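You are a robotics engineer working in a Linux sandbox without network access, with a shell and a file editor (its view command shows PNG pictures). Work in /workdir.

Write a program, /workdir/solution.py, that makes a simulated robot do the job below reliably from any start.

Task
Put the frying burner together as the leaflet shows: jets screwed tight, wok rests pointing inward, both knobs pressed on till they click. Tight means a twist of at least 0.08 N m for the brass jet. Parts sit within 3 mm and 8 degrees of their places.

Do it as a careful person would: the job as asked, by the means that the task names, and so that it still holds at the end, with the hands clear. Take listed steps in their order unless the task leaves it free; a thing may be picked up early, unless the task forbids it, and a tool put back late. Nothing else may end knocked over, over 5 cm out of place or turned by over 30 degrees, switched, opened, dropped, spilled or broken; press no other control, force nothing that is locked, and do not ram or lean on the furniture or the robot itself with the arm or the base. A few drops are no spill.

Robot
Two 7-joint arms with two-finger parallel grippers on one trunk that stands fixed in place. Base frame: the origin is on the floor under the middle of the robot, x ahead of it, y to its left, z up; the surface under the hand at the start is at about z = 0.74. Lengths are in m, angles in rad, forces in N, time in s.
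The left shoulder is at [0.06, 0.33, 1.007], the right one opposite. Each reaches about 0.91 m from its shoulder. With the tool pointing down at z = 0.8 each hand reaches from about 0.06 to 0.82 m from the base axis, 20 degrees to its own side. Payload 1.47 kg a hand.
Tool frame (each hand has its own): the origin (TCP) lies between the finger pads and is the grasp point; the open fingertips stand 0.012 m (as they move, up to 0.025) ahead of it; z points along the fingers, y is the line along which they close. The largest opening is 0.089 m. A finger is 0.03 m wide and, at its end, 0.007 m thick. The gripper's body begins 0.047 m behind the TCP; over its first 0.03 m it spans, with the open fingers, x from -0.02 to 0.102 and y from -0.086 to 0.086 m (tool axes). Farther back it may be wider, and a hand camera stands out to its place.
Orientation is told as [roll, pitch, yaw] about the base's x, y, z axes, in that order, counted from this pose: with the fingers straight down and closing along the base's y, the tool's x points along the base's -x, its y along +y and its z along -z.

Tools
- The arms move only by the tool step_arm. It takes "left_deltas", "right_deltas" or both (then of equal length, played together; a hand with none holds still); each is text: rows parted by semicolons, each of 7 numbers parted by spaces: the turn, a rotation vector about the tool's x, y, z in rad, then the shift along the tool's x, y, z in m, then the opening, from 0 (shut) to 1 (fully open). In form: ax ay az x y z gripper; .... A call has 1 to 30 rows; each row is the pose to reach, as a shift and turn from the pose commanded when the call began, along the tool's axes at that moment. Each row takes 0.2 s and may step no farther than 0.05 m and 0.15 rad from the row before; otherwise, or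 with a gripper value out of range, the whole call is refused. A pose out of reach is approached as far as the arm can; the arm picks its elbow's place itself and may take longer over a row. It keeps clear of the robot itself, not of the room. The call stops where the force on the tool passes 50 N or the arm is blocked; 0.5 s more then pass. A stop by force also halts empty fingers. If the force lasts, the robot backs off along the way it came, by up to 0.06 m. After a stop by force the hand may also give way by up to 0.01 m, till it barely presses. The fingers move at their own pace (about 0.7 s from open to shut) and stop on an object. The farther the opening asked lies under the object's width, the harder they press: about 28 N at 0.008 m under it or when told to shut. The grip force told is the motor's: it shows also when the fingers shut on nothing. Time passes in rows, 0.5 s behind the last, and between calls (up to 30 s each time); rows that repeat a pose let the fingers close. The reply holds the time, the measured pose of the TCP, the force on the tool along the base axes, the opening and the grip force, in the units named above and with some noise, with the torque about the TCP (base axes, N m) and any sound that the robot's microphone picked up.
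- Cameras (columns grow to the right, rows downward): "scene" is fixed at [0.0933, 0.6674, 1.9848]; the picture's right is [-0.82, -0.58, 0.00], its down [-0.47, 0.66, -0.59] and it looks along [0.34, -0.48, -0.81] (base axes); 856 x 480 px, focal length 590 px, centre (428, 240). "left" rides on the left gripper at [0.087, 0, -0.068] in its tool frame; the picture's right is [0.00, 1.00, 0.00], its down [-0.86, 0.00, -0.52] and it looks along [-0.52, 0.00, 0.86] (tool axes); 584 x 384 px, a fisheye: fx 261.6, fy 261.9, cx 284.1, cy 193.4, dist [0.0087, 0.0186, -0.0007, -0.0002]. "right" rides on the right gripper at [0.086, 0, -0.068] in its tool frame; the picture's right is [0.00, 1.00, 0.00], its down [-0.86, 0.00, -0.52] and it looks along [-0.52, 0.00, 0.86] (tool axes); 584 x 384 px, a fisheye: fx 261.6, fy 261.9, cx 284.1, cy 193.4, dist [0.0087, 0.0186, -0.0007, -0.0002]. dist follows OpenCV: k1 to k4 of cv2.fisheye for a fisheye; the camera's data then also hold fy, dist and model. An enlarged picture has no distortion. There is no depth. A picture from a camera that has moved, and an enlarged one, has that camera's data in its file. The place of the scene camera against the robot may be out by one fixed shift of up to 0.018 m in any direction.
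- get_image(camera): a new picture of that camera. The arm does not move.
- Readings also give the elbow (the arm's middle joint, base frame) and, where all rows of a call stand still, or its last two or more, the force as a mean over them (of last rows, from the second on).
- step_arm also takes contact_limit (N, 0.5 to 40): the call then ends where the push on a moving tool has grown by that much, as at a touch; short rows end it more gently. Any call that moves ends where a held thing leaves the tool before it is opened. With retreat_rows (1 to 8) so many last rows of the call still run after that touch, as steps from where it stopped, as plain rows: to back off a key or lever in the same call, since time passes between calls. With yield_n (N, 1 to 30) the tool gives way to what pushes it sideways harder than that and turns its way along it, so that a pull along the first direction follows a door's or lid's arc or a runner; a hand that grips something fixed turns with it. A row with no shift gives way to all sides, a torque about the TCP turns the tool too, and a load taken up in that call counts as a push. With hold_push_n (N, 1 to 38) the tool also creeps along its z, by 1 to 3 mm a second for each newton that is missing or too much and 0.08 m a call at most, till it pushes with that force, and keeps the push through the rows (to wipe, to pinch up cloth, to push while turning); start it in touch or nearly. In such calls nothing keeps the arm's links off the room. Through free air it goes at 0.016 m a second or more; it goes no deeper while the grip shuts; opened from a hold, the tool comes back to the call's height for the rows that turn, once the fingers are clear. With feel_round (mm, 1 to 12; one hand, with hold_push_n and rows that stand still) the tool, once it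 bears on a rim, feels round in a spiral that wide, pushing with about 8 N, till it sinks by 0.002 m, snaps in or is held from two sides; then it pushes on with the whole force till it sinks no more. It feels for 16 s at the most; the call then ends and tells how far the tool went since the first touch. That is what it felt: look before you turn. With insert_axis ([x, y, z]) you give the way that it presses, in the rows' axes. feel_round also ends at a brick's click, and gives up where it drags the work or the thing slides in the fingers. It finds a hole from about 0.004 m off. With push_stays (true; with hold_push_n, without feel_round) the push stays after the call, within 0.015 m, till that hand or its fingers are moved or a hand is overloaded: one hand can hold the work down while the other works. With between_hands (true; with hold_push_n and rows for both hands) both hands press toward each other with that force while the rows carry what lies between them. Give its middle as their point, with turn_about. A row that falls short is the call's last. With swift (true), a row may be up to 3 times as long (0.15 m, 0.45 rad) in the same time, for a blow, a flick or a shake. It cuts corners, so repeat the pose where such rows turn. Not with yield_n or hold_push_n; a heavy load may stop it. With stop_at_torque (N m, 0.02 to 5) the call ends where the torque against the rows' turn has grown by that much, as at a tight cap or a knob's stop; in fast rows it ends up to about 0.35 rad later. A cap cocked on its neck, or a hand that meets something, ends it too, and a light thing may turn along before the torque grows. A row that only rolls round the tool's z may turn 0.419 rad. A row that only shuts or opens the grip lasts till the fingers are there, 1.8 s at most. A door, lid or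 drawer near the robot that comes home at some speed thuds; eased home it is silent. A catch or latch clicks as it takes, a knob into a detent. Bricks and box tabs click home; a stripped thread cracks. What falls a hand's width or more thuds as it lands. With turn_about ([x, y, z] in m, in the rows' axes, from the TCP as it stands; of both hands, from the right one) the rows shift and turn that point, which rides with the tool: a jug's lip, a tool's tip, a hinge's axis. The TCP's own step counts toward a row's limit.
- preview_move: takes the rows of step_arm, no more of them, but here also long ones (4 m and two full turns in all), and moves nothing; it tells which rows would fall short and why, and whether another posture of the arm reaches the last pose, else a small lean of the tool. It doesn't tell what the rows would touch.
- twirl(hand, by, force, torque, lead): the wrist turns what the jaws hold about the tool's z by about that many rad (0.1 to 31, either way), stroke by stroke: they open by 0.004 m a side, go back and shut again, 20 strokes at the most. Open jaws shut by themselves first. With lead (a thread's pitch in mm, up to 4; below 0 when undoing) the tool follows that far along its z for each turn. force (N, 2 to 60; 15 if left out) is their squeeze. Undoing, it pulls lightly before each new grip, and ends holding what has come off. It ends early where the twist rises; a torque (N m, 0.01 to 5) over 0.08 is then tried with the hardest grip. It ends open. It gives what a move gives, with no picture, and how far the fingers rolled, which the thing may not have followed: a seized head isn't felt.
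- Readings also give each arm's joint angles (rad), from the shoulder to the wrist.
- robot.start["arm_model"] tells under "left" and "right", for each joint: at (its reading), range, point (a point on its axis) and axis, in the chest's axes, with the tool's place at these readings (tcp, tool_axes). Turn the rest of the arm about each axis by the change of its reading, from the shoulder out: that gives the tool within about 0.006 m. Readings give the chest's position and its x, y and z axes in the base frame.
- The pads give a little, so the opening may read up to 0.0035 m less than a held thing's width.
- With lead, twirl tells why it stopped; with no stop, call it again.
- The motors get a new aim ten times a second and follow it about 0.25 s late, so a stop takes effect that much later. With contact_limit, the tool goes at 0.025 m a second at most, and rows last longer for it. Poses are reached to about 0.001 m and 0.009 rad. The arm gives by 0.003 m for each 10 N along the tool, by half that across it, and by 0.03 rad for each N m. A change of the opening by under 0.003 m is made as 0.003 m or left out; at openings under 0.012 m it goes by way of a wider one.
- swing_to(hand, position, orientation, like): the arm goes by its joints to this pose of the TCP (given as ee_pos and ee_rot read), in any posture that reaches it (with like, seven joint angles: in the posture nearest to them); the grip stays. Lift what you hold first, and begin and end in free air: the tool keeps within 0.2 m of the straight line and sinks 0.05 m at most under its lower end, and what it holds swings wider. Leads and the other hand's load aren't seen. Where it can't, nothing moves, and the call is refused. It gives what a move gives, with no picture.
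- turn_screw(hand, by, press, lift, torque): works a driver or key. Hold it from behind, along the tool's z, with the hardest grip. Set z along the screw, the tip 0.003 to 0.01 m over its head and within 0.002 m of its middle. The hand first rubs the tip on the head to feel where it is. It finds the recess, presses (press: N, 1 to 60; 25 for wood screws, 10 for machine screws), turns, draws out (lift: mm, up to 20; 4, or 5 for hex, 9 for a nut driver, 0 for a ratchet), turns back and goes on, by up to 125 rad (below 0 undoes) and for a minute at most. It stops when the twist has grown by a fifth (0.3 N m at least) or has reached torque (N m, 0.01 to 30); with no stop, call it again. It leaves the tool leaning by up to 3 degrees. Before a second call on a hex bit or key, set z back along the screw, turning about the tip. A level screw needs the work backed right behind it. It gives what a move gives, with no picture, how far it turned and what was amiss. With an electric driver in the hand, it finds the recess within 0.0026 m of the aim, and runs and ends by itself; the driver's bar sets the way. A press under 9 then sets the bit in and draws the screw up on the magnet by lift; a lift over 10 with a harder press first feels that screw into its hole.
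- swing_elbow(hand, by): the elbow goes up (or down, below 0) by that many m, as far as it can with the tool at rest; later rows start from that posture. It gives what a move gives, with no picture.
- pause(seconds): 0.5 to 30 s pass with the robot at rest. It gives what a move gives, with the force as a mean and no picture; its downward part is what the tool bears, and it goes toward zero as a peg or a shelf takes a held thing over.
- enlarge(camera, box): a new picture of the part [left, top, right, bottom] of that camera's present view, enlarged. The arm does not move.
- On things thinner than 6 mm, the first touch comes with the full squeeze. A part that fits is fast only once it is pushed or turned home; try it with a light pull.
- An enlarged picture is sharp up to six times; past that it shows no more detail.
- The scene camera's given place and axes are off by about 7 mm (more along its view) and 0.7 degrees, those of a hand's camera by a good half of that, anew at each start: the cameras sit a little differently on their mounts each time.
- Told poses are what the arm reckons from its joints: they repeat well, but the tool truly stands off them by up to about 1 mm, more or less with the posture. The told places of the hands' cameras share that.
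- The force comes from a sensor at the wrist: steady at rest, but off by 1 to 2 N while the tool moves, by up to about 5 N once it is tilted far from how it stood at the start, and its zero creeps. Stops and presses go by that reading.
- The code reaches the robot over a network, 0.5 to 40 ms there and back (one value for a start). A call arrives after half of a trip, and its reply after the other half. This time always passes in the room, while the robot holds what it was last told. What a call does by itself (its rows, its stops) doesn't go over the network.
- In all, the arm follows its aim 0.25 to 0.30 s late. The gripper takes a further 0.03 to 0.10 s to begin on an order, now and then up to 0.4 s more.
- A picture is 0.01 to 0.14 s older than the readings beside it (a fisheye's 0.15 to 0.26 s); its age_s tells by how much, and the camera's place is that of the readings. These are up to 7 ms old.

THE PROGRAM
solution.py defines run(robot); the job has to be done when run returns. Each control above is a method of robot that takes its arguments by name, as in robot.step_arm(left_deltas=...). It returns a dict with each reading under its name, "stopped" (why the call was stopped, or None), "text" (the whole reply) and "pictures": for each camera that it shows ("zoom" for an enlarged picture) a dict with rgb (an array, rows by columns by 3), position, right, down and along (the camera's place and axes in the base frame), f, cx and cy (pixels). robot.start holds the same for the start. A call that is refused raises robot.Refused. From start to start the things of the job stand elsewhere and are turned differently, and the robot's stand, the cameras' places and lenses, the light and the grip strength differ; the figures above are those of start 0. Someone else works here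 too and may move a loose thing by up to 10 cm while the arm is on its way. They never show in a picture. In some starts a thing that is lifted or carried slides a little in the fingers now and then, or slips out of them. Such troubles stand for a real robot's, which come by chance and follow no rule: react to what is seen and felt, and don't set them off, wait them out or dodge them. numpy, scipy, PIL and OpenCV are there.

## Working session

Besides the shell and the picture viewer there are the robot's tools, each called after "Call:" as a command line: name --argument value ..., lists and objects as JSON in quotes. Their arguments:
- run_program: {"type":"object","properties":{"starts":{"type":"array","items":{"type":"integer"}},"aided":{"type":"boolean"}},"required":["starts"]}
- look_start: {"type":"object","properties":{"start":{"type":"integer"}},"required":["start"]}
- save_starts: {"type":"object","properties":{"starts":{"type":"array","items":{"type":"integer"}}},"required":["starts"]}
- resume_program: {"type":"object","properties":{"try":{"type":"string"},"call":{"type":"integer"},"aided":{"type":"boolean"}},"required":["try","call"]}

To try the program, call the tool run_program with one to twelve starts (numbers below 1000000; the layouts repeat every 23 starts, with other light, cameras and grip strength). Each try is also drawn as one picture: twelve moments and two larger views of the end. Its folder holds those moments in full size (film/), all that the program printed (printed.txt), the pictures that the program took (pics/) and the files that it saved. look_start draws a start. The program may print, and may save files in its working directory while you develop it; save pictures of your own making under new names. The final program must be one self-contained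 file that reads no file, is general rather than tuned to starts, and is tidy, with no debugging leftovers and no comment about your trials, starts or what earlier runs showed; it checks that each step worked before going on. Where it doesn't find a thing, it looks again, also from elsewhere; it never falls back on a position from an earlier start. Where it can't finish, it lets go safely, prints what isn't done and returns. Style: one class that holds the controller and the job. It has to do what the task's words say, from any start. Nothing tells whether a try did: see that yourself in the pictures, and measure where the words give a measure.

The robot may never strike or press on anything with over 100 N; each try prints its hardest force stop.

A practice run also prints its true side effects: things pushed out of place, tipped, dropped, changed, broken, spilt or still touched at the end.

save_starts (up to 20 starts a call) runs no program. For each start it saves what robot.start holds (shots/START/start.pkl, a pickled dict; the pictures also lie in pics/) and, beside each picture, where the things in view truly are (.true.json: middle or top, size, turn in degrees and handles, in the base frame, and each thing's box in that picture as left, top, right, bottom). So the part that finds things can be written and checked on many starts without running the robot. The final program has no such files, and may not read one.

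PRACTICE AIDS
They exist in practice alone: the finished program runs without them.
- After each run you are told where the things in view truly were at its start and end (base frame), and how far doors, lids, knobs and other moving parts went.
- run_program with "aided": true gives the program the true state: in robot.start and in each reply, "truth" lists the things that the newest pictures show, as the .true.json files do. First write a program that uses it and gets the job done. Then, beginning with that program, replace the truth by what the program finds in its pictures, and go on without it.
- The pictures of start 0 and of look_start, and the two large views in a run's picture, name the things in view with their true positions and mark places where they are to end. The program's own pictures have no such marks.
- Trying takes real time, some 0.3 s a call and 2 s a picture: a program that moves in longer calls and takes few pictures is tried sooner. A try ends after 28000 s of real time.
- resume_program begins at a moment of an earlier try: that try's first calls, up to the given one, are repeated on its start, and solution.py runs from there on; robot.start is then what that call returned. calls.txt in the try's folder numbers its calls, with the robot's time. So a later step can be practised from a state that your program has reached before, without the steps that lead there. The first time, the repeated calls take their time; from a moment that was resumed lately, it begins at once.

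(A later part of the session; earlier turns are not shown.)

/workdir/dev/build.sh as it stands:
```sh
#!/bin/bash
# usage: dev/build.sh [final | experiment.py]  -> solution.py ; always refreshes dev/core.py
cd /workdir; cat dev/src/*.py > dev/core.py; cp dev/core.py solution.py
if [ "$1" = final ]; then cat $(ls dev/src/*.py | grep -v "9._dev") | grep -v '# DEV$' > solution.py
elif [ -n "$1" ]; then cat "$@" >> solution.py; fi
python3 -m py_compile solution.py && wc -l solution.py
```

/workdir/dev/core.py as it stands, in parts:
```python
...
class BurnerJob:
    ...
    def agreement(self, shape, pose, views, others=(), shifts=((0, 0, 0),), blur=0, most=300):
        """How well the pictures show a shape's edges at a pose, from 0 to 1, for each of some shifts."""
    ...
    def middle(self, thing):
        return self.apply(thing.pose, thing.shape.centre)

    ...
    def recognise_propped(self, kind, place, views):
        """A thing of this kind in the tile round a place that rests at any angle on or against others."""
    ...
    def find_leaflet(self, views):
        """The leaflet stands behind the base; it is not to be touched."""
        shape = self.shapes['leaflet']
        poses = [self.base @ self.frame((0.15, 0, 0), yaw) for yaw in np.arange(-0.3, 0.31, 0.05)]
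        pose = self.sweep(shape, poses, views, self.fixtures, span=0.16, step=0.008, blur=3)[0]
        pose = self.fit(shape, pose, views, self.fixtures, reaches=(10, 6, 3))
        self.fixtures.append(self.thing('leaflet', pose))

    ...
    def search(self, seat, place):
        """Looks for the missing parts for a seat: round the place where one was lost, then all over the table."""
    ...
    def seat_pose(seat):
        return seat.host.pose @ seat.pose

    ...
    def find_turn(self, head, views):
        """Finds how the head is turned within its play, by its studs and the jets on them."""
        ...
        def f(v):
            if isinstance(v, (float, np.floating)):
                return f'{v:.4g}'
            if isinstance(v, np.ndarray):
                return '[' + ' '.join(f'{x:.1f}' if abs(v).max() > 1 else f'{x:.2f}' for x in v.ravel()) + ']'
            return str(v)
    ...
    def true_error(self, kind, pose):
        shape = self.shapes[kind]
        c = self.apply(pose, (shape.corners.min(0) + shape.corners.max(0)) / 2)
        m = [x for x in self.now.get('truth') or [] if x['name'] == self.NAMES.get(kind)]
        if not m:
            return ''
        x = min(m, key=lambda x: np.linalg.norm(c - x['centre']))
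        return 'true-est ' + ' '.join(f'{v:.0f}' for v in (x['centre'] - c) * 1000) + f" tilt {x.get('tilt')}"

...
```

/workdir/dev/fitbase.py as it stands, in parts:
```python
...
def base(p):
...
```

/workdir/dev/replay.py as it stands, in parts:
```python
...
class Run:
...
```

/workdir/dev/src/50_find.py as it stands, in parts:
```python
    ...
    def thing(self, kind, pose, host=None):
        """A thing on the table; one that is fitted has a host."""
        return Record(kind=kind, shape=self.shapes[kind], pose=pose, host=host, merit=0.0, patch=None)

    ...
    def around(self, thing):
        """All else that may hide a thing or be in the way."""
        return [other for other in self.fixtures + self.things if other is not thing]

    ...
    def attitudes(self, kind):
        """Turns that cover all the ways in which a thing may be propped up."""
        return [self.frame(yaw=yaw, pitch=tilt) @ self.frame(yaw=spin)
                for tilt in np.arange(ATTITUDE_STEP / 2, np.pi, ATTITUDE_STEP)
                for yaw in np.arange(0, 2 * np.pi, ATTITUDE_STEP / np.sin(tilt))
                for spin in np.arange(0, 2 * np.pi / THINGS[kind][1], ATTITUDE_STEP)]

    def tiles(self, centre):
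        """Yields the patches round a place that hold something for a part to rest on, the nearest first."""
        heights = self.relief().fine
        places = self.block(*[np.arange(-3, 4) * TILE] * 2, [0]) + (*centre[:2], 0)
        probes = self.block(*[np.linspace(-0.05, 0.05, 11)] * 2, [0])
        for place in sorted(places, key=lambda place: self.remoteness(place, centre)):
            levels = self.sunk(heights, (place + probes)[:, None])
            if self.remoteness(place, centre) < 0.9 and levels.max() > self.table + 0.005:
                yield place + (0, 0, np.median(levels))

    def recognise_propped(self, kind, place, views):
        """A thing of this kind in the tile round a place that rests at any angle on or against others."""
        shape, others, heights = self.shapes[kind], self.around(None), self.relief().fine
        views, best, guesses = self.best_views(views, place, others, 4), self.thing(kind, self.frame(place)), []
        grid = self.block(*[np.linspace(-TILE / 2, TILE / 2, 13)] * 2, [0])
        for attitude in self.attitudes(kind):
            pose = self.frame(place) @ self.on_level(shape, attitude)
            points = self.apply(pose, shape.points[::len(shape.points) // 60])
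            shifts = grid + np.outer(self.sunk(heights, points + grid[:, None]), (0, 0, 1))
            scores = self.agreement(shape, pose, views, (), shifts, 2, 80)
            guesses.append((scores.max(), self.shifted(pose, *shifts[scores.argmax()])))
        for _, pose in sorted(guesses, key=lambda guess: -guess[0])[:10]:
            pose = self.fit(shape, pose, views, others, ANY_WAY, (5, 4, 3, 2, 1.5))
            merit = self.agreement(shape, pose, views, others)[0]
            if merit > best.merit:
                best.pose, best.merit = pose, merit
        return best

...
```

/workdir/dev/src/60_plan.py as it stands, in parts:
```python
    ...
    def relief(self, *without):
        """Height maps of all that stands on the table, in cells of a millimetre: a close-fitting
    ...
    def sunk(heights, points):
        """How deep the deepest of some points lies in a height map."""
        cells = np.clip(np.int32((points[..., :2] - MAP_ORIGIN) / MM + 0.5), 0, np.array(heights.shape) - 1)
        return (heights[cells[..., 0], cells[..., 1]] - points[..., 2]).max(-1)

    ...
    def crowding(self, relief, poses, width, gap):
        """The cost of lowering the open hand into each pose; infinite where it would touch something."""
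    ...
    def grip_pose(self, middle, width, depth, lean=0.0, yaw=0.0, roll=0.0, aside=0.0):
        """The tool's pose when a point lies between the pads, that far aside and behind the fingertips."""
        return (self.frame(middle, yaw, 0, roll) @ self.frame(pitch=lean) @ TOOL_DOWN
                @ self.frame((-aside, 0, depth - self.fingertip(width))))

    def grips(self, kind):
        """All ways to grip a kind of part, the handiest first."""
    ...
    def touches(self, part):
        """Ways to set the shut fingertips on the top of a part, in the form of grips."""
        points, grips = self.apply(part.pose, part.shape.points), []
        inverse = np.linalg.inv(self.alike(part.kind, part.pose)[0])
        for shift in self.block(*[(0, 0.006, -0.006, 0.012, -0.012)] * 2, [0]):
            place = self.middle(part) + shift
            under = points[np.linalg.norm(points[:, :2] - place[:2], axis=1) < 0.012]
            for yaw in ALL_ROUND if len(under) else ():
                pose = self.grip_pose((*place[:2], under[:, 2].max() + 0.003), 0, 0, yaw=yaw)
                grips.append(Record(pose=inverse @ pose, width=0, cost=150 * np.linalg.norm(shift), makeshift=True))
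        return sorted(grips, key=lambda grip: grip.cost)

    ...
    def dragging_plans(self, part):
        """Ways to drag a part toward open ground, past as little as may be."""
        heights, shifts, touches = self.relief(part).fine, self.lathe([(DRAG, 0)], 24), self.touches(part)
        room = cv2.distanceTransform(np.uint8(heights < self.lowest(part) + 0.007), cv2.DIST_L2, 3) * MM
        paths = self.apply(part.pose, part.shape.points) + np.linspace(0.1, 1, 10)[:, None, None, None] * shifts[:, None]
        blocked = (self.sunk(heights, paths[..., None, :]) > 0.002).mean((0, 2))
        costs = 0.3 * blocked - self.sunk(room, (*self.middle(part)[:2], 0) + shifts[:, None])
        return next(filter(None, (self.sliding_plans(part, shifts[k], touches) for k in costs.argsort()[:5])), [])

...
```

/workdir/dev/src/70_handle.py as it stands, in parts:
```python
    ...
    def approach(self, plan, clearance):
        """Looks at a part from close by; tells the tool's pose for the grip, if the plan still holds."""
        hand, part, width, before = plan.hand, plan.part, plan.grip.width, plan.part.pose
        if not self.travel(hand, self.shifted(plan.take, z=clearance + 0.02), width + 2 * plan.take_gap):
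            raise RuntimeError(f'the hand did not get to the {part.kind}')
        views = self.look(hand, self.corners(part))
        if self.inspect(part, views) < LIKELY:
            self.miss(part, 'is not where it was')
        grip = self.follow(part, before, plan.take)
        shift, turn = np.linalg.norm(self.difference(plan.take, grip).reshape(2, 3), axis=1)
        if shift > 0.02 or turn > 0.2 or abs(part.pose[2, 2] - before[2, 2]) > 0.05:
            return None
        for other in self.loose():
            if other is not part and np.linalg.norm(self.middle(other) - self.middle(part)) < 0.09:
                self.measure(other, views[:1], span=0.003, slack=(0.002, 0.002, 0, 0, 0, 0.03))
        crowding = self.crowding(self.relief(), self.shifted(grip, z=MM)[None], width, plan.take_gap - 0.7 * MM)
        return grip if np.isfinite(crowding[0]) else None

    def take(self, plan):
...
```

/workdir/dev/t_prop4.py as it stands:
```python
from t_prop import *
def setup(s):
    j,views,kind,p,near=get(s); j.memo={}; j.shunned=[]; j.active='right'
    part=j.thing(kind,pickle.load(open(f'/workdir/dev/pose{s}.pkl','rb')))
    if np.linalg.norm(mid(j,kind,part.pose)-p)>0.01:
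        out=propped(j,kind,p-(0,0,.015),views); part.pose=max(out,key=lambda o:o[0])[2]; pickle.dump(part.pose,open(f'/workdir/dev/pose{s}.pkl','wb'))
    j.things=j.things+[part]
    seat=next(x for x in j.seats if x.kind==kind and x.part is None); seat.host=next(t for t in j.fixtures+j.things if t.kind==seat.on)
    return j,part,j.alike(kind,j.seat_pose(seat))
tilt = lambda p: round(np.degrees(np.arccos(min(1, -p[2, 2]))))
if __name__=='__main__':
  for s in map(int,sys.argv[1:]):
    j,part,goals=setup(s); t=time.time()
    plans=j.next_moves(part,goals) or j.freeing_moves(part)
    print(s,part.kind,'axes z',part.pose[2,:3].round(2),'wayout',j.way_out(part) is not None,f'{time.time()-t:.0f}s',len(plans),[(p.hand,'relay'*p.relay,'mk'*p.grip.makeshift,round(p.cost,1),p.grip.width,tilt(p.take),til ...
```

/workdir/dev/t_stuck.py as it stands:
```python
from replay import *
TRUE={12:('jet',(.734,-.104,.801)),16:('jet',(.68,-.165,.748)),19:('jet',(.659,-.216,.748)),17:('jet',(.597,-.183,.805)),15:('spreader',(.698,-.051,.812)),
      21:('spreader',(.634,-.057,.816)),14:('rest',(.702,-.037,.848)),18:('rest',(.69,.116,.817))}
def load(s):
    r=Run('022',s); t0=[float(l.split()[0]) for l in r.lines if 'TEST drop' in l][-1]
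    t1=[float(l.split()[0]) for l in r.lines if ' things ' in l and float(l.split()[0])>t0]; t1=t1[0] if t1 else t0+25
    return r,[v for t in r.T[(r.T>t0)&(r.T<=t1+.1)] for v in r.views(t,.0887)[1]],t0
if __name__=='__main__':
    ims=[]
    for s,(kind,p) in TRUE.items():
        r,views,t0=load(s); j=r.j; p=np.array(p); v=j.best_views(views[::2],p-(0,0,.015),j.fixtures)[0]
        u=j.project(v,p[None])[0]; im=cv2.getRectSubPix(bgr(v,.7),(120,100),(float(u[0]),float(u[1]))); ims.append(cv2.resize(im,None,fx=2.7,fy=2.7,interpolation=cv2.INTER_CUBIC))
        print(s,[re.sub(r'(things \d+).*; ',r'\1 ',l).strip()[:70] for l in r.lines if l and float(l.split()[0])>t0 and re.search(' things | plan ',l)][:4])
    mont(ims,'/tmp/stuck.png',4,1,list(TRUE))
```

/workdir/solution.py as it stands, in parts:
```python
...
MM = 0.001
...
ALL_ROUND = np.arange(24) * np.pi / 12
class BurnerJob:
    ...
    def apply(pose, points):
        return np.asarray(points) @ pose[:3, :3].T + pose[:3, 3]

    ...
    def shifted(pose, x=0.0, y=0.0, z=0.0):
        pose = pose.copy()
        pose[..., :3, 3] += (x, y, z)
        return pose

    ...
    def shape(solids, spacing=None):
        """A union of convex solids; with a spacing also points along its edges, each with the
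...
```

```bash
cd /workdir && python3 - <<'E'
import re
def sub(f,a,b):
    s=open(f).read(); assert s.count(a)==1,(f,a,s.count(a)); open(f,'w').write(s.replace(a,b))
F='dev/src/50_find.py'
sub(F,'''    def tiles(self, centre):
        """Yields the patches round a place that hold something for a part to rest on, the nearest first."""
        heights = self.relief().fine
''','''    def props(self):
        """A height map of all that a part may come to rest on."""
        return self.relief(*(thing for thing in self.fixtures if thing.kind == 'leaflet')).fine

    def tiles(self, centre):
        """Yields the patches round a place that hold something for a part to rest on, the nearest first."""
        heights = self.props()
''')
sub(F,'''self.around(None), self.relief().fine
        views, best, guesses''','''self.around(None), self.props()
        views, best, guesses''')
sub(F,"for attitude in self.attitudes(kind):","for attitude in self.attitudes(kind) if len(views) > 2 else ():")
F='dev/src/60_plan.py'
sub(F,'''            for yaw in ALL_ROUND if len(under) else ():
                pose = self.grip_pose((*place[:2], under[:, 2].max() + 0.003), 0, 0, yaw=yaw)
                grips.append(Record(pose=inverse @ pose, width=0, cost=150 * np.linalg.norm(shift), makeshift=True))
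''','''            for yaw, lean in product(ALL_ROUND, (0, 0.3, 0.6)) if len(under) else ():
                pose = self.grip_pose((*place[:2], under[:, 2].max() + 0.003), 0, 0, lean, yaw, 0, -0.013 * (lean > 0))
                cost = 150 * np.linalg.norm(shift) + 2 * lean
                grips.append(Record(pose=inverse @ pose, width=0, cost=cost, makeshift=True))
''')
sub(F,'''        paths = self.apply(part.pose, part.shape.points) + np.linspace(0.1, 1, 10)[:, None, None, None] * shifts[:, None]
        blocked = (self.sunk(heights, paths[..., None, :]) > 0.002).mean((0, 2))
''','''        paths = np.linspace(0.1, 1, 10)[:, None, None, None] * shifts[:, None]
        points = self.apply(part.pose, part.shape.points) + paths
        blocked = (self.sunk(heights, points[..., None, :]) > 0.002).mean((0, 2))
''')
F='dev/src/70_handle.py'
sub(F,'''        crowding = self.crowding(self.relief(), self.shifted(grip, z=MM)[None], width, plan.take_gap - 0.7 * MM)
        return grip if np.isfinite(crowding[0]) else None
''','''        relief, raised = self.relief(), self.shifted(grip, z=MM)[None]
        if all(np.isinf(self.crowding(relief, raised, width, plan.take_gap - less)[0]) for less in (0, 0.7 * MM)):
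            self.shunned.append((hand, plan.take))
            return None
        return grip
''')
E
dev/build.sh && cp dev/final_0315.py solution.py && awk 'length>120 && !/# DEV/ {print FILENAME": "FNR": "length}' dev/src/[0-8]*.py; cat dev/replay.py; cat dev/t_prop.py | head -30; grep -H " things " runs/024_start*/log.txt | grep -E " 0\.(8[4-9]|9)[0-9]* LYING" | sed -e 's/things.*; //' | cut -c1-120 | head -30
```

```text
2014 solution.py
"""offline replay of a run's pictures"""
import sys, re, json, glob, numpy as np, cv2, pickle
from off import *
class Run:
    def __init__(r, run, s):
        j=r.j=BurnerJob(Fake(0)); j.log=lambda *a: None; j.log_fit=lambda *a: None
        r.d=d=f'/workdir/runs/{run}_start{s}'; B={}; r.lines=open(d+'/log.txt').read().split('\n')
        for l in r.lines:
            m=re.search(r'touched (\w+) \[(.*?)\] \[(.*?)\]',l)
            if m: B[m[1]]=np.array(m[2].split(),float)/1000; j.mount_error[m[1]]=j.nudge(np.array(m[3].split(),float)/1000)
        j.base=j.frame((B['left']+B['right'])/2); j.table=j.base[2,3]
        for h in HANDS:
            j.offset[h]=j.base[:3,3]-B[h]
            data=json.load(open(f'{d}/pics/000_{h}.json')); data['rgb']=cv2.imread(f'{d}/pics/000_{h}.png')[:,:,::-1]; j.lens[h]=j.picture(h,data)
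        j.fixtures=[j.thing('base',j.base)]
        r.T=np.array([float(l.split()[1]) for l in open(d+'/calls.txt') if 'get_image' in l])
        r.P=sorted(int(f.split('/')[-1].split('_')[0]) for f in glob.glob(d+'/pics/*t.png') if '/000_' not in f)
    def views(r, t, width):
        j=r.j; n=r.P[np.abs(r.T-t).argmin()]; out=[]
        for k in (n,n+1):
            f=glob.glob(f'{r.d}/pics/{k:03d}_*.json')
            if not f: break
            f=f[0]; data=json.load(open(f)); data['rgb']=cv2.imread(f[:-5]+'.png')[:,:,::-1]
            if k==n: hand='left' if 'left' in f else 'right'
            j.now[hand+'_width']=width; out.append(j.picture(hand,data))
        return hand,out
from off import *
import time
from core import THINGS, DECK, Rotation, product
D=pickle.load(open('/workdir/dev/prop.pkl','rb'))
def get(s):
    d,views,kind,p,near=D[s]; j=BurnerJob.__new__(BurnerJob); j.__dict__.update(d); j.log=j.log_fit=lambda *a:None
    return j,views,kind,p,near
def attitudes(self, kind, step=0.35):
    spins = np.arange(0, 2*np.pi, step) if THINGS[kind][1] == 1 else [0]
    return [self.frame(yaw=yaw, pitch=tilt) @ self.frame(yaw=spin) for tilt in np.arange(step/2, np.pi, step)
            for yaw in np.linspace(0, 2*np.pi, int(2*np.pi*np.sin(tilt)/step)+1, endpoint=False) for spin in spins]
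def propped(self, kind, place, views, span=0.03, step=0.004, blur=2, keep=25, astep=0.35):
    shape, others, relief = self.shapes[kind], self.around(None), self.relief()
    views = self.best_views(views, place, others, 4)
    line = np.arange(-span, span + step / 2, step)
    shifts, guesses = self.block(line, line, [0]), []
    for turn in attitudes(self, kind, astep):
        pose = self.frame(place) @ self.on_level(shape, turn)
        shifts[:, 2] = 0
        shifts[:, 2] = self.sunk(relief.fine, np.float32(self.apply(pose, shape.points[::len(shape.points) // 60])) + np.float32(shifts)[:, None])
        scores = self.agreement(shape, pose, views, (), shifts, blur, 80)
        guesses.append((scores.max(), self.shifted(pose, *shifts[scores.argmax()])))
    out=[]
    for sc, pose in sorted(guesses, key=lambda g: -g[0])[:keep]:
        pose = self.fit(shape, pose, views, others, (0.005, 0.005, 0.005, 0.2, 0.2, 0.2), (5, 4, 3, 2, 1.5))
        out.append((self.agreement(shape, pose, views, others)[0], sc, pose))
    return out
def mid(j,kind,pose):
    c=j.shapes[kind].corners; return j.apply(pose,(c.min(0)+c.max(0))/2)
if __name__=='__main__':
runs/024_start12/log.txt: 717.2 rest 0.49 0.909 -0.034 0.926 LYING
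runs/024_start12/log.txt: 762.2 rest 0.57 0.832 -0.020 0.917 LYING
runs/024_start12/log.txt: 807.4 rest 0.46 0.897 -0.023 0.929 LYING
runs/024_start12/log.txt: 852.7 rest 0.48 0.840 -0.124 0.949 LYING
runs/024_start12/log.txt: 898.0 rest 0.50 0.907 -0.069 0.920 LYING
runs/024_start12/log.txt: 988.8 rest 0.30 0.838 0.006 0.869 LYING
runs/024_start13/log.txt: 710.0 spreader 0.36 0.912 0.228 0.869 LYING
runs/024_start13/log.txt: 779.1 spreader 0.41 0.949 0.189 0.905 LYING
runs/024_start13/log.txt:1074.4 spreader 0.50 0.928 0.045 0.879 LYING
runs/024_start14/log.txt: 698.9 rest 0.49 0.872 -0.119 0.900 LYING
runs/024_start14/log.txt: 768.0 rest 0.45 0.929 -0.024 0.972 LYING
runs/024_start16/log.txt: 706.4 rest 0.36 0.808 0.087 0.840 LYING
runs/024_start18/log.txt: 737.3 rest 0.44 0.845 0.076 0.943 LYING
runs/024_start20/log.txt: 741.3 rest 0.47 0.840 -0.040 0.945 LYING
```

```bash
cd /workdir/dev && ls -t *.py | head -12; cat t_prop2.py t_prop3.py 2>/dev/null | head -70; grep -l "prop.pkl','wb'" *.py; cat t_lost.py
```

```text
core.py
exp3.py
t_lost.py
t_prop4.py
t_prop3.py
t_prop2.py
t_prop.py
t_prop_data.py
slips.py
replay.py
near_view.py
best_view.py
from t_prop import *
import cProfile
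def tiles(j, near, R=0.16):
    line=np.arange(-3,4)*0.06
    T=j.block(line,line,[0]); T=T[np.argsort(np.linalg.norm(T,axis=1))]; T=T[np.linalg.norm(T,axis=1)<R]+(*near[:2],0)
    relief=j.relief(); probe=j.block(*[np.linspace(-.05,.05,11)]*2,[0])
    out=[]
    for t in T:
        h=j.sunk(relief.fine,(t+probe)[:,None])
        if h.max()>j.table+0.005: out.append(t+(0,0,np.median(h)))
    return out
poses={}
for s in map(int,sys.argv[1:]):
    j,views,kind,p,near=get(s); t=time.time(); res=[]
    for place in tiles(j,near):
        out=propped(j,kind,place,views,keep=6,astep=0.4,step=0.005,blur=2.5)
        o=max(out,key=lambda o:o[0]); res.append((round(float(o[0]),2),int(np.linalg.norm(mid(j,kind,o[2])-p)*1000),len(res),o[2]))
    res.sort(key=lambda r:-r[0])
    print(s,kind,len(res),f'{time.time()-t:.0f}s',[r[:3] for r in res[:7]],flush=True)
    pickle.dump(res[0][3],open(f'/workdir/dev/pose{s}.pkl','wb'))
from t_prop import *
def residual(self, view):
    field = self.edge_field(view).copy()
    for thing in self.around(None):
        points = self.outline(view, thing.shape, thing.pose, self.around(thing), 9999)
        if len(points[0]):
            P, T = self.apply(thing.pose, points[0]), points[1] @ thing.pose[:3,:3].T
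            half = {'leaflet':5,'base':2,'shield':2.5}.get(thing.kind,1.5)*MM
            cv2.polylines(field, np.int32(self.project(view, np.stack([P-half*T,P+half*T],1))+0.5), False, (0,0), 3)
    return Record(**{**vars(view), 'cache': {0: field}})
def tiles(j, near, R=0.13):
    line=np.arange(-3,4)*0.06
    T=j.block(line,line,[0]); T=T[np.argsort(np.linalg.norm(T,axis=1))]; T=T[np.linalg.norm(T,axis=1)<R]+(*near[:2],0)
    relief=j.relief(); probe=j.block(*[np.linspace(-.05,.05,11)]*2,[0])
    out=[]
    for t in T:
        h=j.sunk(relief.fine,(t+probe)[:,None])
        if h.max()>j.table+0.005: out.append(t+(0,0,np.median(h)))
    return out
if __name__=='__main__':
  for s in map(int,sys.argv[1:]):
    j,views,kind,p,near=get(s); t=time.time(); res=[]
    j.fixtures=[f for f in j.fixtures]; sh=j.shapes['feet']; sh.points=sh.tangents=sh.face_a=sh.face_b=np.zeros((0,3))
    rv=[residual(j,v) for v in views]
    mont([np.uint8(np.linalg.norm(v.cache[0],axis=2)*255)[...,None].repeat(3,2) for v in rv[:2]],f'/tmp/f{s}.png',2,1)
    for place in tiles(j,near):
        out=propped(j,kind,place,rv,keep=10,astep=0.35,step=0.005,blur=2)
        k=int(np.argmax([o[0] for o in out])); o=out[k]; res.append((round(float(o[0]),2),round(float(j.agreement(j.shapes[kind],o[2],views,j.around(None))[0]),2),int(np.linalg.norm(mid(j,kind,o[2])-p)*1000),len(res),k,o[2]))
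    res.sort(key=lambda r:-r[0])
    print(s,kind,len(res),f'{time.time()-t:.0f}s',[r[:-1] for r in res[:7]],flush=True)
    pickle.dump(res[0][-1],open(f'/workdir/dev/pose{s}.pkl','wb'))
t_prop_data.py
from replay import *
import time
CASE={1:('black knob',452.8,469.2,(.642,-.113,.805)),2:('rest',136,149.1,(.681,-.183,.753)),5:('spreader',237.2,251,(.523,-.221,.755)),
      7:('rest',175.2,190.1,(.576,-.146,.758)),8:('jet',193.2,206.3,(.611,-.066,.802))}
NEAR={k:np.array(v) for k,v in {1:(.645,-.115,.8),2:(.684,-.07,.8),5:(.645,-.2,.8),7:(.623,-.015,.8),8:(.635,-.04,.8)}.items()}
def setup(s):
    kind,t0,t1,true=CASE[s]; r=Run('020',s); j=r.j
    views=[v for t in r.T[(r.T>t0)&(r.T<t1)] for v in r.views(t,.0887)[1]]
    line=[l for l in r.lines if ' things ' in l and float(l.split()[0])>t0][0]
    loose=[x.split() for x in line.split('things 17 ')[1].split('; ')][:-1]
    j.fixtures.append(j.thing('feet',j.base))
    for k,p in pickle.load(open(f'things{s}.pkl','rb')):
        if k=='leaflet': j.fixtures.append(j.thing(k,p))
        elif k in core.THINGS:
            near=any(' '.join(w for w in x if w[0].isalpha() and w!='LYING')==k and np.hypot(*(np.array([float(w) for w in x if w[-1].isdigit()][1:3])-p[:2,3]))<.012 for x in loose)
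            if near or k!=kind and k in ('rest','jet'): j.things.append(j.thing(k,p))
    if kind=='jet':
        j.things=[t for t in j.things if t.kind!='jet']
        R=[p for k,p in pickle.load(open(f'things{s}.pkl','rb')) if k=='jet']; first=[l for l in r.lines if 'plan jet' in l][0]
        at=np.array(first.split('[')[1].split(']')[0].split(),float)/1000; R.sort(key=lambda p:np.linalg.norm(p[:2,3]-at[:2])); j.things+=[j.thing('jet',p) for p in R[1:]]
    if kind=='rest':
        R=[p for k,p in pickle.load(open(f'things{s}.pkl','rb')) if k=='rest']; first=[l for l in r.lines if 'plan rest' in l][0]
        at=np.array(first.split('[')[1].split(']')[0].split(),float)/1000; R.sort(key=lambda p:np.linalg.norm(p[:2,3]-at[:2])); j.things+=[j.thing('rest',p) for p in R[1:]]
    head=None
    for seat in j.seats:
        if j.lacking(seat.kind) and seat.kind!=kind:
            t=j.thing(seat.kind,(j.base if seat.on=='base' else head.pose)@seat.pose,j.fixtures[0]); j.things.append(t)
            if seat.kind=='head': head=t
    return j,views,kind,np.array(true)
if __name__=='__main__':
  for s in map(int,sys.argv[1:]):
    j,views,kind,true=setup(s); print(s,kind,len(views),{k:j.lacking(k) for k in core.THINGS if j.lacking(k)})
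    wide=views[::2]; core.VERBOSE=0; t0=time.time(); n=len(j.things)
    j.find_things(wide,NEAR[s],kind)
    print(round(time.time()-t0),'s',[(f.kind,round(f.merit,2),round(np.linalg.norm(j.middle(f)-true)*1000),f.pose[2,2].round(2)) for f in j.things[n:]])
    f=j.things[-1]; seat=[x for x in j.seats if x.kind==kind][0]; seat.host=[t for t in j.fixtures+j.things if t.kind==seat.on][0]
    S=j.alike(kind,j.seat_pose(seat))
    for n in range(4):
        P=j.next_moves(f,S) or j.freeing_moves(f)
        if not P: print('NONE'); break
        p=P[0]; print('  ',p.part.kind,p.hand,p.relay,p.grip.makeshift,p.grip.width,round(p.cost,1),p.leave[:3,3].round(2))
        if not(p.relay or p.slide): break
        p.part.pose=p.leave@np.linalg.inv(p.grip.pose); p.part.pose=j.settled(p.part)
```

```bash
cd /workdir/dev && time python3 t_prop4.py 12 16 17 19 15 21 14 18
```

```text
12 jet axes z [-0.86 -0.4  -0.31] wayout False 2s 10 [('right', '', 'mk', np.float64(0.4), 0, 14, 14, np.float64(0.0), array([-4., -9., 39.]), array([30., 18.,  0.]))]
16 jet axes z [-0.9   0.38 -0.22] wayout True 0s 17 [('right', '', 'mk', np.float64(0.4), 0, 0, 0, np.float64(0.0), array([ 0., -0., 39.]), array([  0., -35.,   0.]))]
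17 jet axes z [-0.77 -0.07 -0.63] wayout False 5s 54 [('right', 'relay', 'mk', np.float64(27.6), 0.019, 6, 6, 4.0, array([ 3.,  6., 24.]), array([-196.,   58.,  -50.]))]
19 jet axes z [-0.9   0.43 -0.04] wayout True 0s 14 [('right', '', 'mk', np.float64(0.5), 0, 0, 0, np.float64(0.0), array([-0.,  0., 37.]), array([  0., -35.,   0.]))]
15 spreader axes z [-0.95  0.07  0.29] wayout False 4s 175 [('left', 'relay', '', np.float64(2.2), 0.05, 46, 27, np.float64(0.57), array([ 1., 19.,  9.]), array([-121.,  100.,  -42.]))]
21 spreader axes z [-0.77  0.01 -0.64] wayout False 5s 48 [('right', 'relay', '', np.float64(25.2), 0.05, 5, 5, 1.25, array([-1.,  3., 16.]), array([-242.,  135.,  -49.]))]
14 rest axes z [-0.41  0.65  0.64] wayout False 2s 14 [('right', 'relay', 'mk', np.float64(3.0), np.float64(0.020635123233717967), 0, 0, np.float64(2.54), array([-27.,  -5.,  49.]), array([-207.,  187.,  -76.]))]
18 rest axes z [-0.48  0.5  -0.72] wayout False 2s 18 [('left', 'relay', 'mk', np.float64(1.3), np.float64(0.027850103408165572), 0, 0, np.float64(1.05), array([  4., -16.,  46.]), array([-238.,   73.,  -49.]))]
real	0m20.859s
user	0m24.395s
sys	0m0.763s
```

```bash
cd /workdir/dev && cat t_prop_data.py; for s in 12 13 14 16 18 20; do echo "== $s"; grep -E "TEST drop|things|FILLED" ../runs/024_start$s/log.txt | sed -E 's/(things [0-9]+).*; /\1 /' | tail -n +8 | cut -c1-100 | tail -n 22; done
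```

```text
from t_stuck import *
def scene(s):
    r,views,t0=load(s); j=r.j; kind,p=TRUE[s]; views=views[::2]
    j.fixtures=[j.thing('base',j.base),j.thing('feet',j.base)]
    j.find_leaflet(views)
    done=[l.split('FILLED')[1].split()[0] for l in r.lines if 'FILLED' in l and 'True' in l and float(l.split()[0])<t0]
    order=[0,1,3,7,8,9,10+s%2,12+s%2]
    for k in order[:len(done)]:
        seat=j.seats[k]; seat.host=next(t for t in j.fixtures+j.things if t.kind==seat.on)
        seat.part=j.thing(seat.kind,j.seat_pose(seat),seat.host); j.things.append(seat.part)
        if seat.kind=='head': j.find_turn(seat.part,views)
    last=[l for l in r.lines if ' things ' in l and float(l.split()[0])<t0][-1]
    drop=[l for l in r.lines if 'TEST drop' in l][-1]
    near=np.array(re.search(r'\[(.*)\]',drop)[1].split(),float)/1000+j.base[:3,3]
    return j,views,kind,np.array(p),near,done
if __name__=='__main__':
    out={}
    for s in TRUE:
        j,views,kind,p,near,done=scene(s); print(s,kind,len(views),done,((p-j.base[:3,3])*1000).round(),((near-j.base[:3,3])*1000).round())
        j.log=j.log_fit=j.robot=None
        for v in views: v.cache={}
        out[s]=(dict(j.__dict__),views,kind,p,near)
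    pickle.dump(out,open('/workdir/dev/prop.pkl','wb'))
== 12
 413.3 things 17 jet 0.50 0.400 0.011 0.748 LYING
 579.7 FILLED jet True
 607.2 FILLED spreader True
 644.7 FILLED shield True
 672.1 TEST drop rest [66.4 34.8 155.0]
 687.4 things 17 rest 0.47 0.825 0.054 0.807 LYING
 717.2 things 17 rest 0.49 0.909 -0.034 0.926 LYING
 762.2 things 17 rest 0.57 0.832 -0.020 0.917 LYING
 807.4 things 17 rest 0.46 0.897 -0.023 0.929 LYING
 852.7 things 17 rest 0.48 0.840 -0.124 0.949 LYING
 898.0 things 17 rest 0.50 0.907 -0.069 0.920 LYING
 988.8 things 17 rest 0.30 0.838 0.006 0.869 LYING
1088.8 things 17 rest 0.47 1.003 -0.151 0.756 LYING
== 13
 482.6 things 17 jet 0.62 0.537 -0.183 0.740
 573.5 FILLED jet True
 590.8 TEST drop spreader [-91.6 13.9 149.2]
 606.4 things 17 spreader 0.46 0.737 0.139 0.751 LYING
 665.2 things 17 spreader 0.45 0.745 0.146 0.749 LYING
 710.0 things 17 spreader 0.36 0.912 0.228 0.869 LYING
 779.1 things 17 spreader 0.41 0.949 0.189 0.905 LYING
 881.5 things 17 spreader 0.45 0.821 0.084 0.823 LYING
 931.3 things 17 spreader 0.39 0.871 0.120 0.776 LYING
1032.6 things 17 spreader 0.46 0.829 0.044 0.745 LYING
1074.4 things 17 spreader 0.50 0.928 0.045 0.879 LYING
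1165.6 things 17 spreader 0.45 0.823 -0.112 0.747 LYING
1165.6 FILLED spreader False
1226.2 FILLED shield True
== 14
 468.5 things 17 jet 0.57 0.582 -0.060 0.798 LYING
 591.9 FILLED jet True
 620.4 FILLED spreader True
 657.3 FILLED shield True
 682.5 TEST drop rest [57.0 -13.5 155.3]
 698.9 things 17 rest 0.49 0.872 -0.119 0.900 LYING
 768.0 things 17 rest 0.45 0.929 -0.024 0.972 LYING
 868.7 things 17 rest 0.38 0.799 0.054 0.789 LYING
== 16
 477.0 things 17 jet 0.51 0.591 -0.079 0.797 LYING
 599.2 FILLED jet True
 632.2 FILLED spreader True
 664.9 FILLED shield True
 690.7 TEST drop rest [54.4 47.9 177.7]
 706.4 things 17 rest 0.36 0.808 0.087 0.840 LYING
 806.6 things 17 rest 0.67 0.760 0.304 0.751 LYING
 898.1 FILLED rest True
 924.1 TEST drop rest [-46.9 26.4 176.0]
 941.8 things 17 rest 0.58 0.618 -0.003 0.824 LYING
1088.2 FILLED rest True
== 18
 467.5 things 17 jet 0.55 0.653 -0.067 0.797 LYING
 636.4 FILLED jet True
 663.2 FILLED spreader True
 699.8 FILLED shield True
 719.6 TEST drop rest [46.3 31.8 176.8]
 737.3 things 17 rest 0.44 0.845 0.076 0.943 LYING
 841.1 things 17 rest 0.65 0.537 0.295 0.756 LYING
 985.4 FILLED rest True
1004.2 TEST drop rest [-78.3 48.0 141.9]
1019.3 things 17 rest 0.63 0.495 0.043 0.787 LYING
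== 20
 518.7 TEST drop jet [-92.2 -30.1 122.3]
 534.0 things 17 jet 0.62 0.572 -0.101 0.789
 633.0 FILLED jet True
 662.2 FILLED spreader True
 698.4 FILLED shield True
 726.0 TEST drop rest [61.3 42.7 155.4]
 741.3 things 17 rest 0.47 0.840 -0.040 0.945 LYING
 787.4 things 17 rest 0.49 0.943 0.199 0.752 LYING
 932.5 FILLED rest True
 954.7 TEST drop rest [-75.5 3.9 143.8]
 971.6 things 17 rest 0.63 0.419 0.100 0.752 LYING
1100.1 FILLED rest True
1139.7 FILLED red knob True
1163.7 TEST drop black knob [-145.1 25.8 101.2]
1180.2 things 17 black knob 0.73 0.518 -0.044 0.808
1230.5 FILLED black knob True
```

```bash
cd /workdir/dev && cat > t_prop5.py <<'E'
from replay import *
import time
CASE={12:('rest',672.1,687.4,(.825,.054,.807)),14:('rest',682.5,698.9,None),16:('rest',690.7,706.4,None),18:('rest',719.6,737.3,None),20:('rest',726.0,741.3,None),13:('spreader',590.8,606.4,None)}
for s in map(int,sys.argv[1:]):
    kind,t0,t1,_=CASE[s]; r=Run('024',s); j=r.j
    views=[v for t in r.T[(r.T>t0)&(r.T<=t1+.1)] for v in r.views(t,.0887)[1]][::2]
    j.fixtures=[j.thing('base',j.base),j.thing('feet',j.base)]; j.find_leaflet(views)
    done=[l.split('FILLED')[1].split()[0] for l in r.lines if 'FILLED' in l and 'True' in l and float(l.split()[0])<t0]
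    for k in [0,1,3,7,8,9,10+s%2,12+s%2][:len(done)]:
        seat=j.seats[k]; seat.host=next(t for t in j.fixtures+j.things if t.kind==seat.on)
        seat.part=j.thing(seat.kind,j.seat_pose(seat),seat.host); j.things.append(seat.part)
        if seat.kind=='head': j.find_turn(seat.part,views)
    drop=[l for l in r.lines if 'TEST drop' in l and abs(float(l.split()[0])-t0)<.2][-1]
    near=np.array(re.search(r'\[(.*)\]',drop)[1].split(),float)/1000+j.base[:3,3]
    t=time.time(); out=[j.recognise_propped(kind,p,views) for p in j.tiles(near)]
    out.sort(key=lambda f:-f.merit)
    print(s,kind,len(views),len(out),f'{time.time()-t:.0f}s','leaflet',j.fixtures[2].pose[:3,3].round(3),[(round(f.merit,2),(j.middle(f)*1000).round().tolist(), round(1000*j.sunk(j.props(),j.apply(f.pose,f.shape.points)))) for f in out[:4]],flush=True)
    print('   truth:',[l.split('true-est')[1][:30] for l in r.lines if 'true-est' in l and float(l.split()[0])>t1 and kind in l][:2], [re.sub(r'.*; ','',l) for l in r.lines if ' things ' in l and float(l.split()[0])>t1-1][:2])
E
(python3 t_prop5.py 12 14 16 > /tmp/a.txt 2>&1 &) ; timeout 560 python3 t_prop5.py 18 20 13; sleep 5; cat /tmp/a.txt
```

```text
18 rest 4 30 228s leaflet [0.818 0.029 0.74 ] [(np.float64(0.29), [793.0, -82.0, 783.0], -2), (np.float64(0.29), [813.0, 153.0, 763.0], 4), (np.float64(0.28), [802.0, -96.0, 767.0], 5), (np.float64(0.27), [792.0, 117.0, 765.0], 7)]
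   truth: [' -147 198 -64 tilt 92', ' 1 0 0 tilt 92'] ['rest 0.44 0.845 0.076 0.943 LYING', 'rest 0.65 0.537 0.295 0.756 LYING']
20 rest 4 25 245s leaflet [ 0.821 -0.175  0.74 ] [(np.float64(0.33), [796.0, -236.0, 775.0], -3), (np.float64(0.28), [787.0, -172.0, 783.0], 4), (np.float64(0.26), [797.0, -67.0, 789.0], 7), (np.float64(0.25), [632.0, -151.0, 826.0], 6)]
   truth: [' 175 208 -81 tilt 94', ' 1 1 0 tilt 94'] ['rest 0.47 0.840 -0.040 0.945 LYING', 'rest 0.49 0.943 0.199 0.752 LYING']
13 spreader 4 29 57s leaflet [ 0.863 -0.001  0.74 ] [(np.float64(0.37), [591.0, -213.0, 757.0], 5), (np.float64(0.33), [759.0, -159.0, 804.0], 0), (np.float64(0.28), [832.0, -93.0, 795.0], 6), (np.float64(0.28), [651.0, 46.0, 808.0], 14)]
   truth: [' 0 1 0 tilt 61', ' 0 1 0 tilt 61'] ['spreader 0.46 0.737 0.139 0.751 LYING', 'spreader 0.45 0.745 0.146 0.749 LYING']
12 rest 4 26 196s leaflet [ 0.837 -0.05   0.739] [(np.float64(0.59), [818.0, 39.0, 774.0], 0), (np.float64(0.31), [802.0, -187.0, 764.0], 4), (np.float64(0.29), [801.0, -121.0, 772.0], 9), (np.float64(0.26), [747.0, -41.0, 823.0], -2)]
   truth: [' 94 54 -63 tilt 149', ' 93 55 -63 tilt 149'] ['rest 0.47 0.825 0.054 0.807 LYING', 'rest 0.49 0.909 -0.034 0.926 LYING']
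14 rest 4 27 250s leaflet [0.828 0.038 0.74 ] [(np.float64(0.67), [614.0, -175.0, 776.0], 5), (np.float64(0.46), [856.0, 60.0, 761.0], 9), (np.float64(0.33), [812.0, 48.0, 780.0], 3), (np.float64(0.32), [813.0, 108.0, 780.0], -2)]
```

```bash
cd /workdir && cat /tmp/a.txt | tail -n 4 && python3 - <<'E'
def sub(f,a,b):
    s=open(f).read(); assert s.count(a)==1,(f,a,s.count(a)); open(f,'w').write(s.replace(a,b))
F='dev/src/50_find.py'
sub(F,'''(5, 4, 3, 2, 1.5))
            merit = self.agreement(shape, pose, views, others)[0]
''','''(5, 4, 3, 2, 1.5))
            merit = self.agreement(shape, pose, views, others)[0] - 0.08
''')
E
dev/build.sh dev/exp3.py; cp -r dev/src dev/src_bak_0600; cd dev; pkill -f t_prop5; timeout 500 python3 t_lost.py 1 5 8
```

```text
12 rest 4 26 196s leaflet [ 0.837 -0.05   0.739] [(np.float64(0.59), [818.0, 39.0, 774.0], 0), (np.float64(0.31), [802.0, -187.0, 764.0], 4), (np.float64(0.29), [801.0, -121.0, 772.0], 9), (np.float64(0.26), [747.0, -41.0, 823.0], -2)]
   truth: [' 94 54 -63 tilt 149', ' 93 55 -63 tilt 149'] ['rest 0.47 0.825 0.054 0.807 LYING', 'rest 0.49 0.909 -0.034 0.926 LYING']
14 rest 4 27 250s leaflet [0.828 0.038 0.74 ] [(np.float64(0.67), [614.0, -175.0, 776.0], 5), (np.float64(0.46), [856.0, 60.0, 761.0], 9), (np.float64(0.33), [812.0, 48.0, 780.0], 3), (np.float64(0.32), [813.0, 108.0, 780.0], -2)]
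2057 solution.py
1 black knob 8 {'black knob': 1}
100 s [('black knob', np.float64(0.44), 3, np.float64(0.25))]
   black knob right True False 0.034 2.7 [0.49 0.11 0.78]
   black knob left False False 0.034 0.2 [ 0.52 -0.05  0.82]
5 spreader 8 {'spreader': 1}
16 s [('spreader', np.float64(0.53), 4, np.float64(-1.0))]
   rest right True False 0.011800000000000001 0.5 [ 0.36 -0.1   0.81]
   spreader right True True 0.026000000000000002 5.8 [0.43 0.04 0.78]
   spreader left True False 0.05 2.1 [0.43 0.02 0.78]
   spreader right False False 0.05 0.2 [ 0.67 -0.12  0.87]
8 jet 8 {'jet': 1}
61 s [('jet', np.float64(0.41), 1, np.float64(0.09))]
   jet right True True 0.031 10.4 [0.35 0.08 0.77]
   jet right True False 0.016 3.7 [0.34 0.1  0.77]
   jet right False False 0.016 0.4 [ 0.7  -0.    0.85]
```

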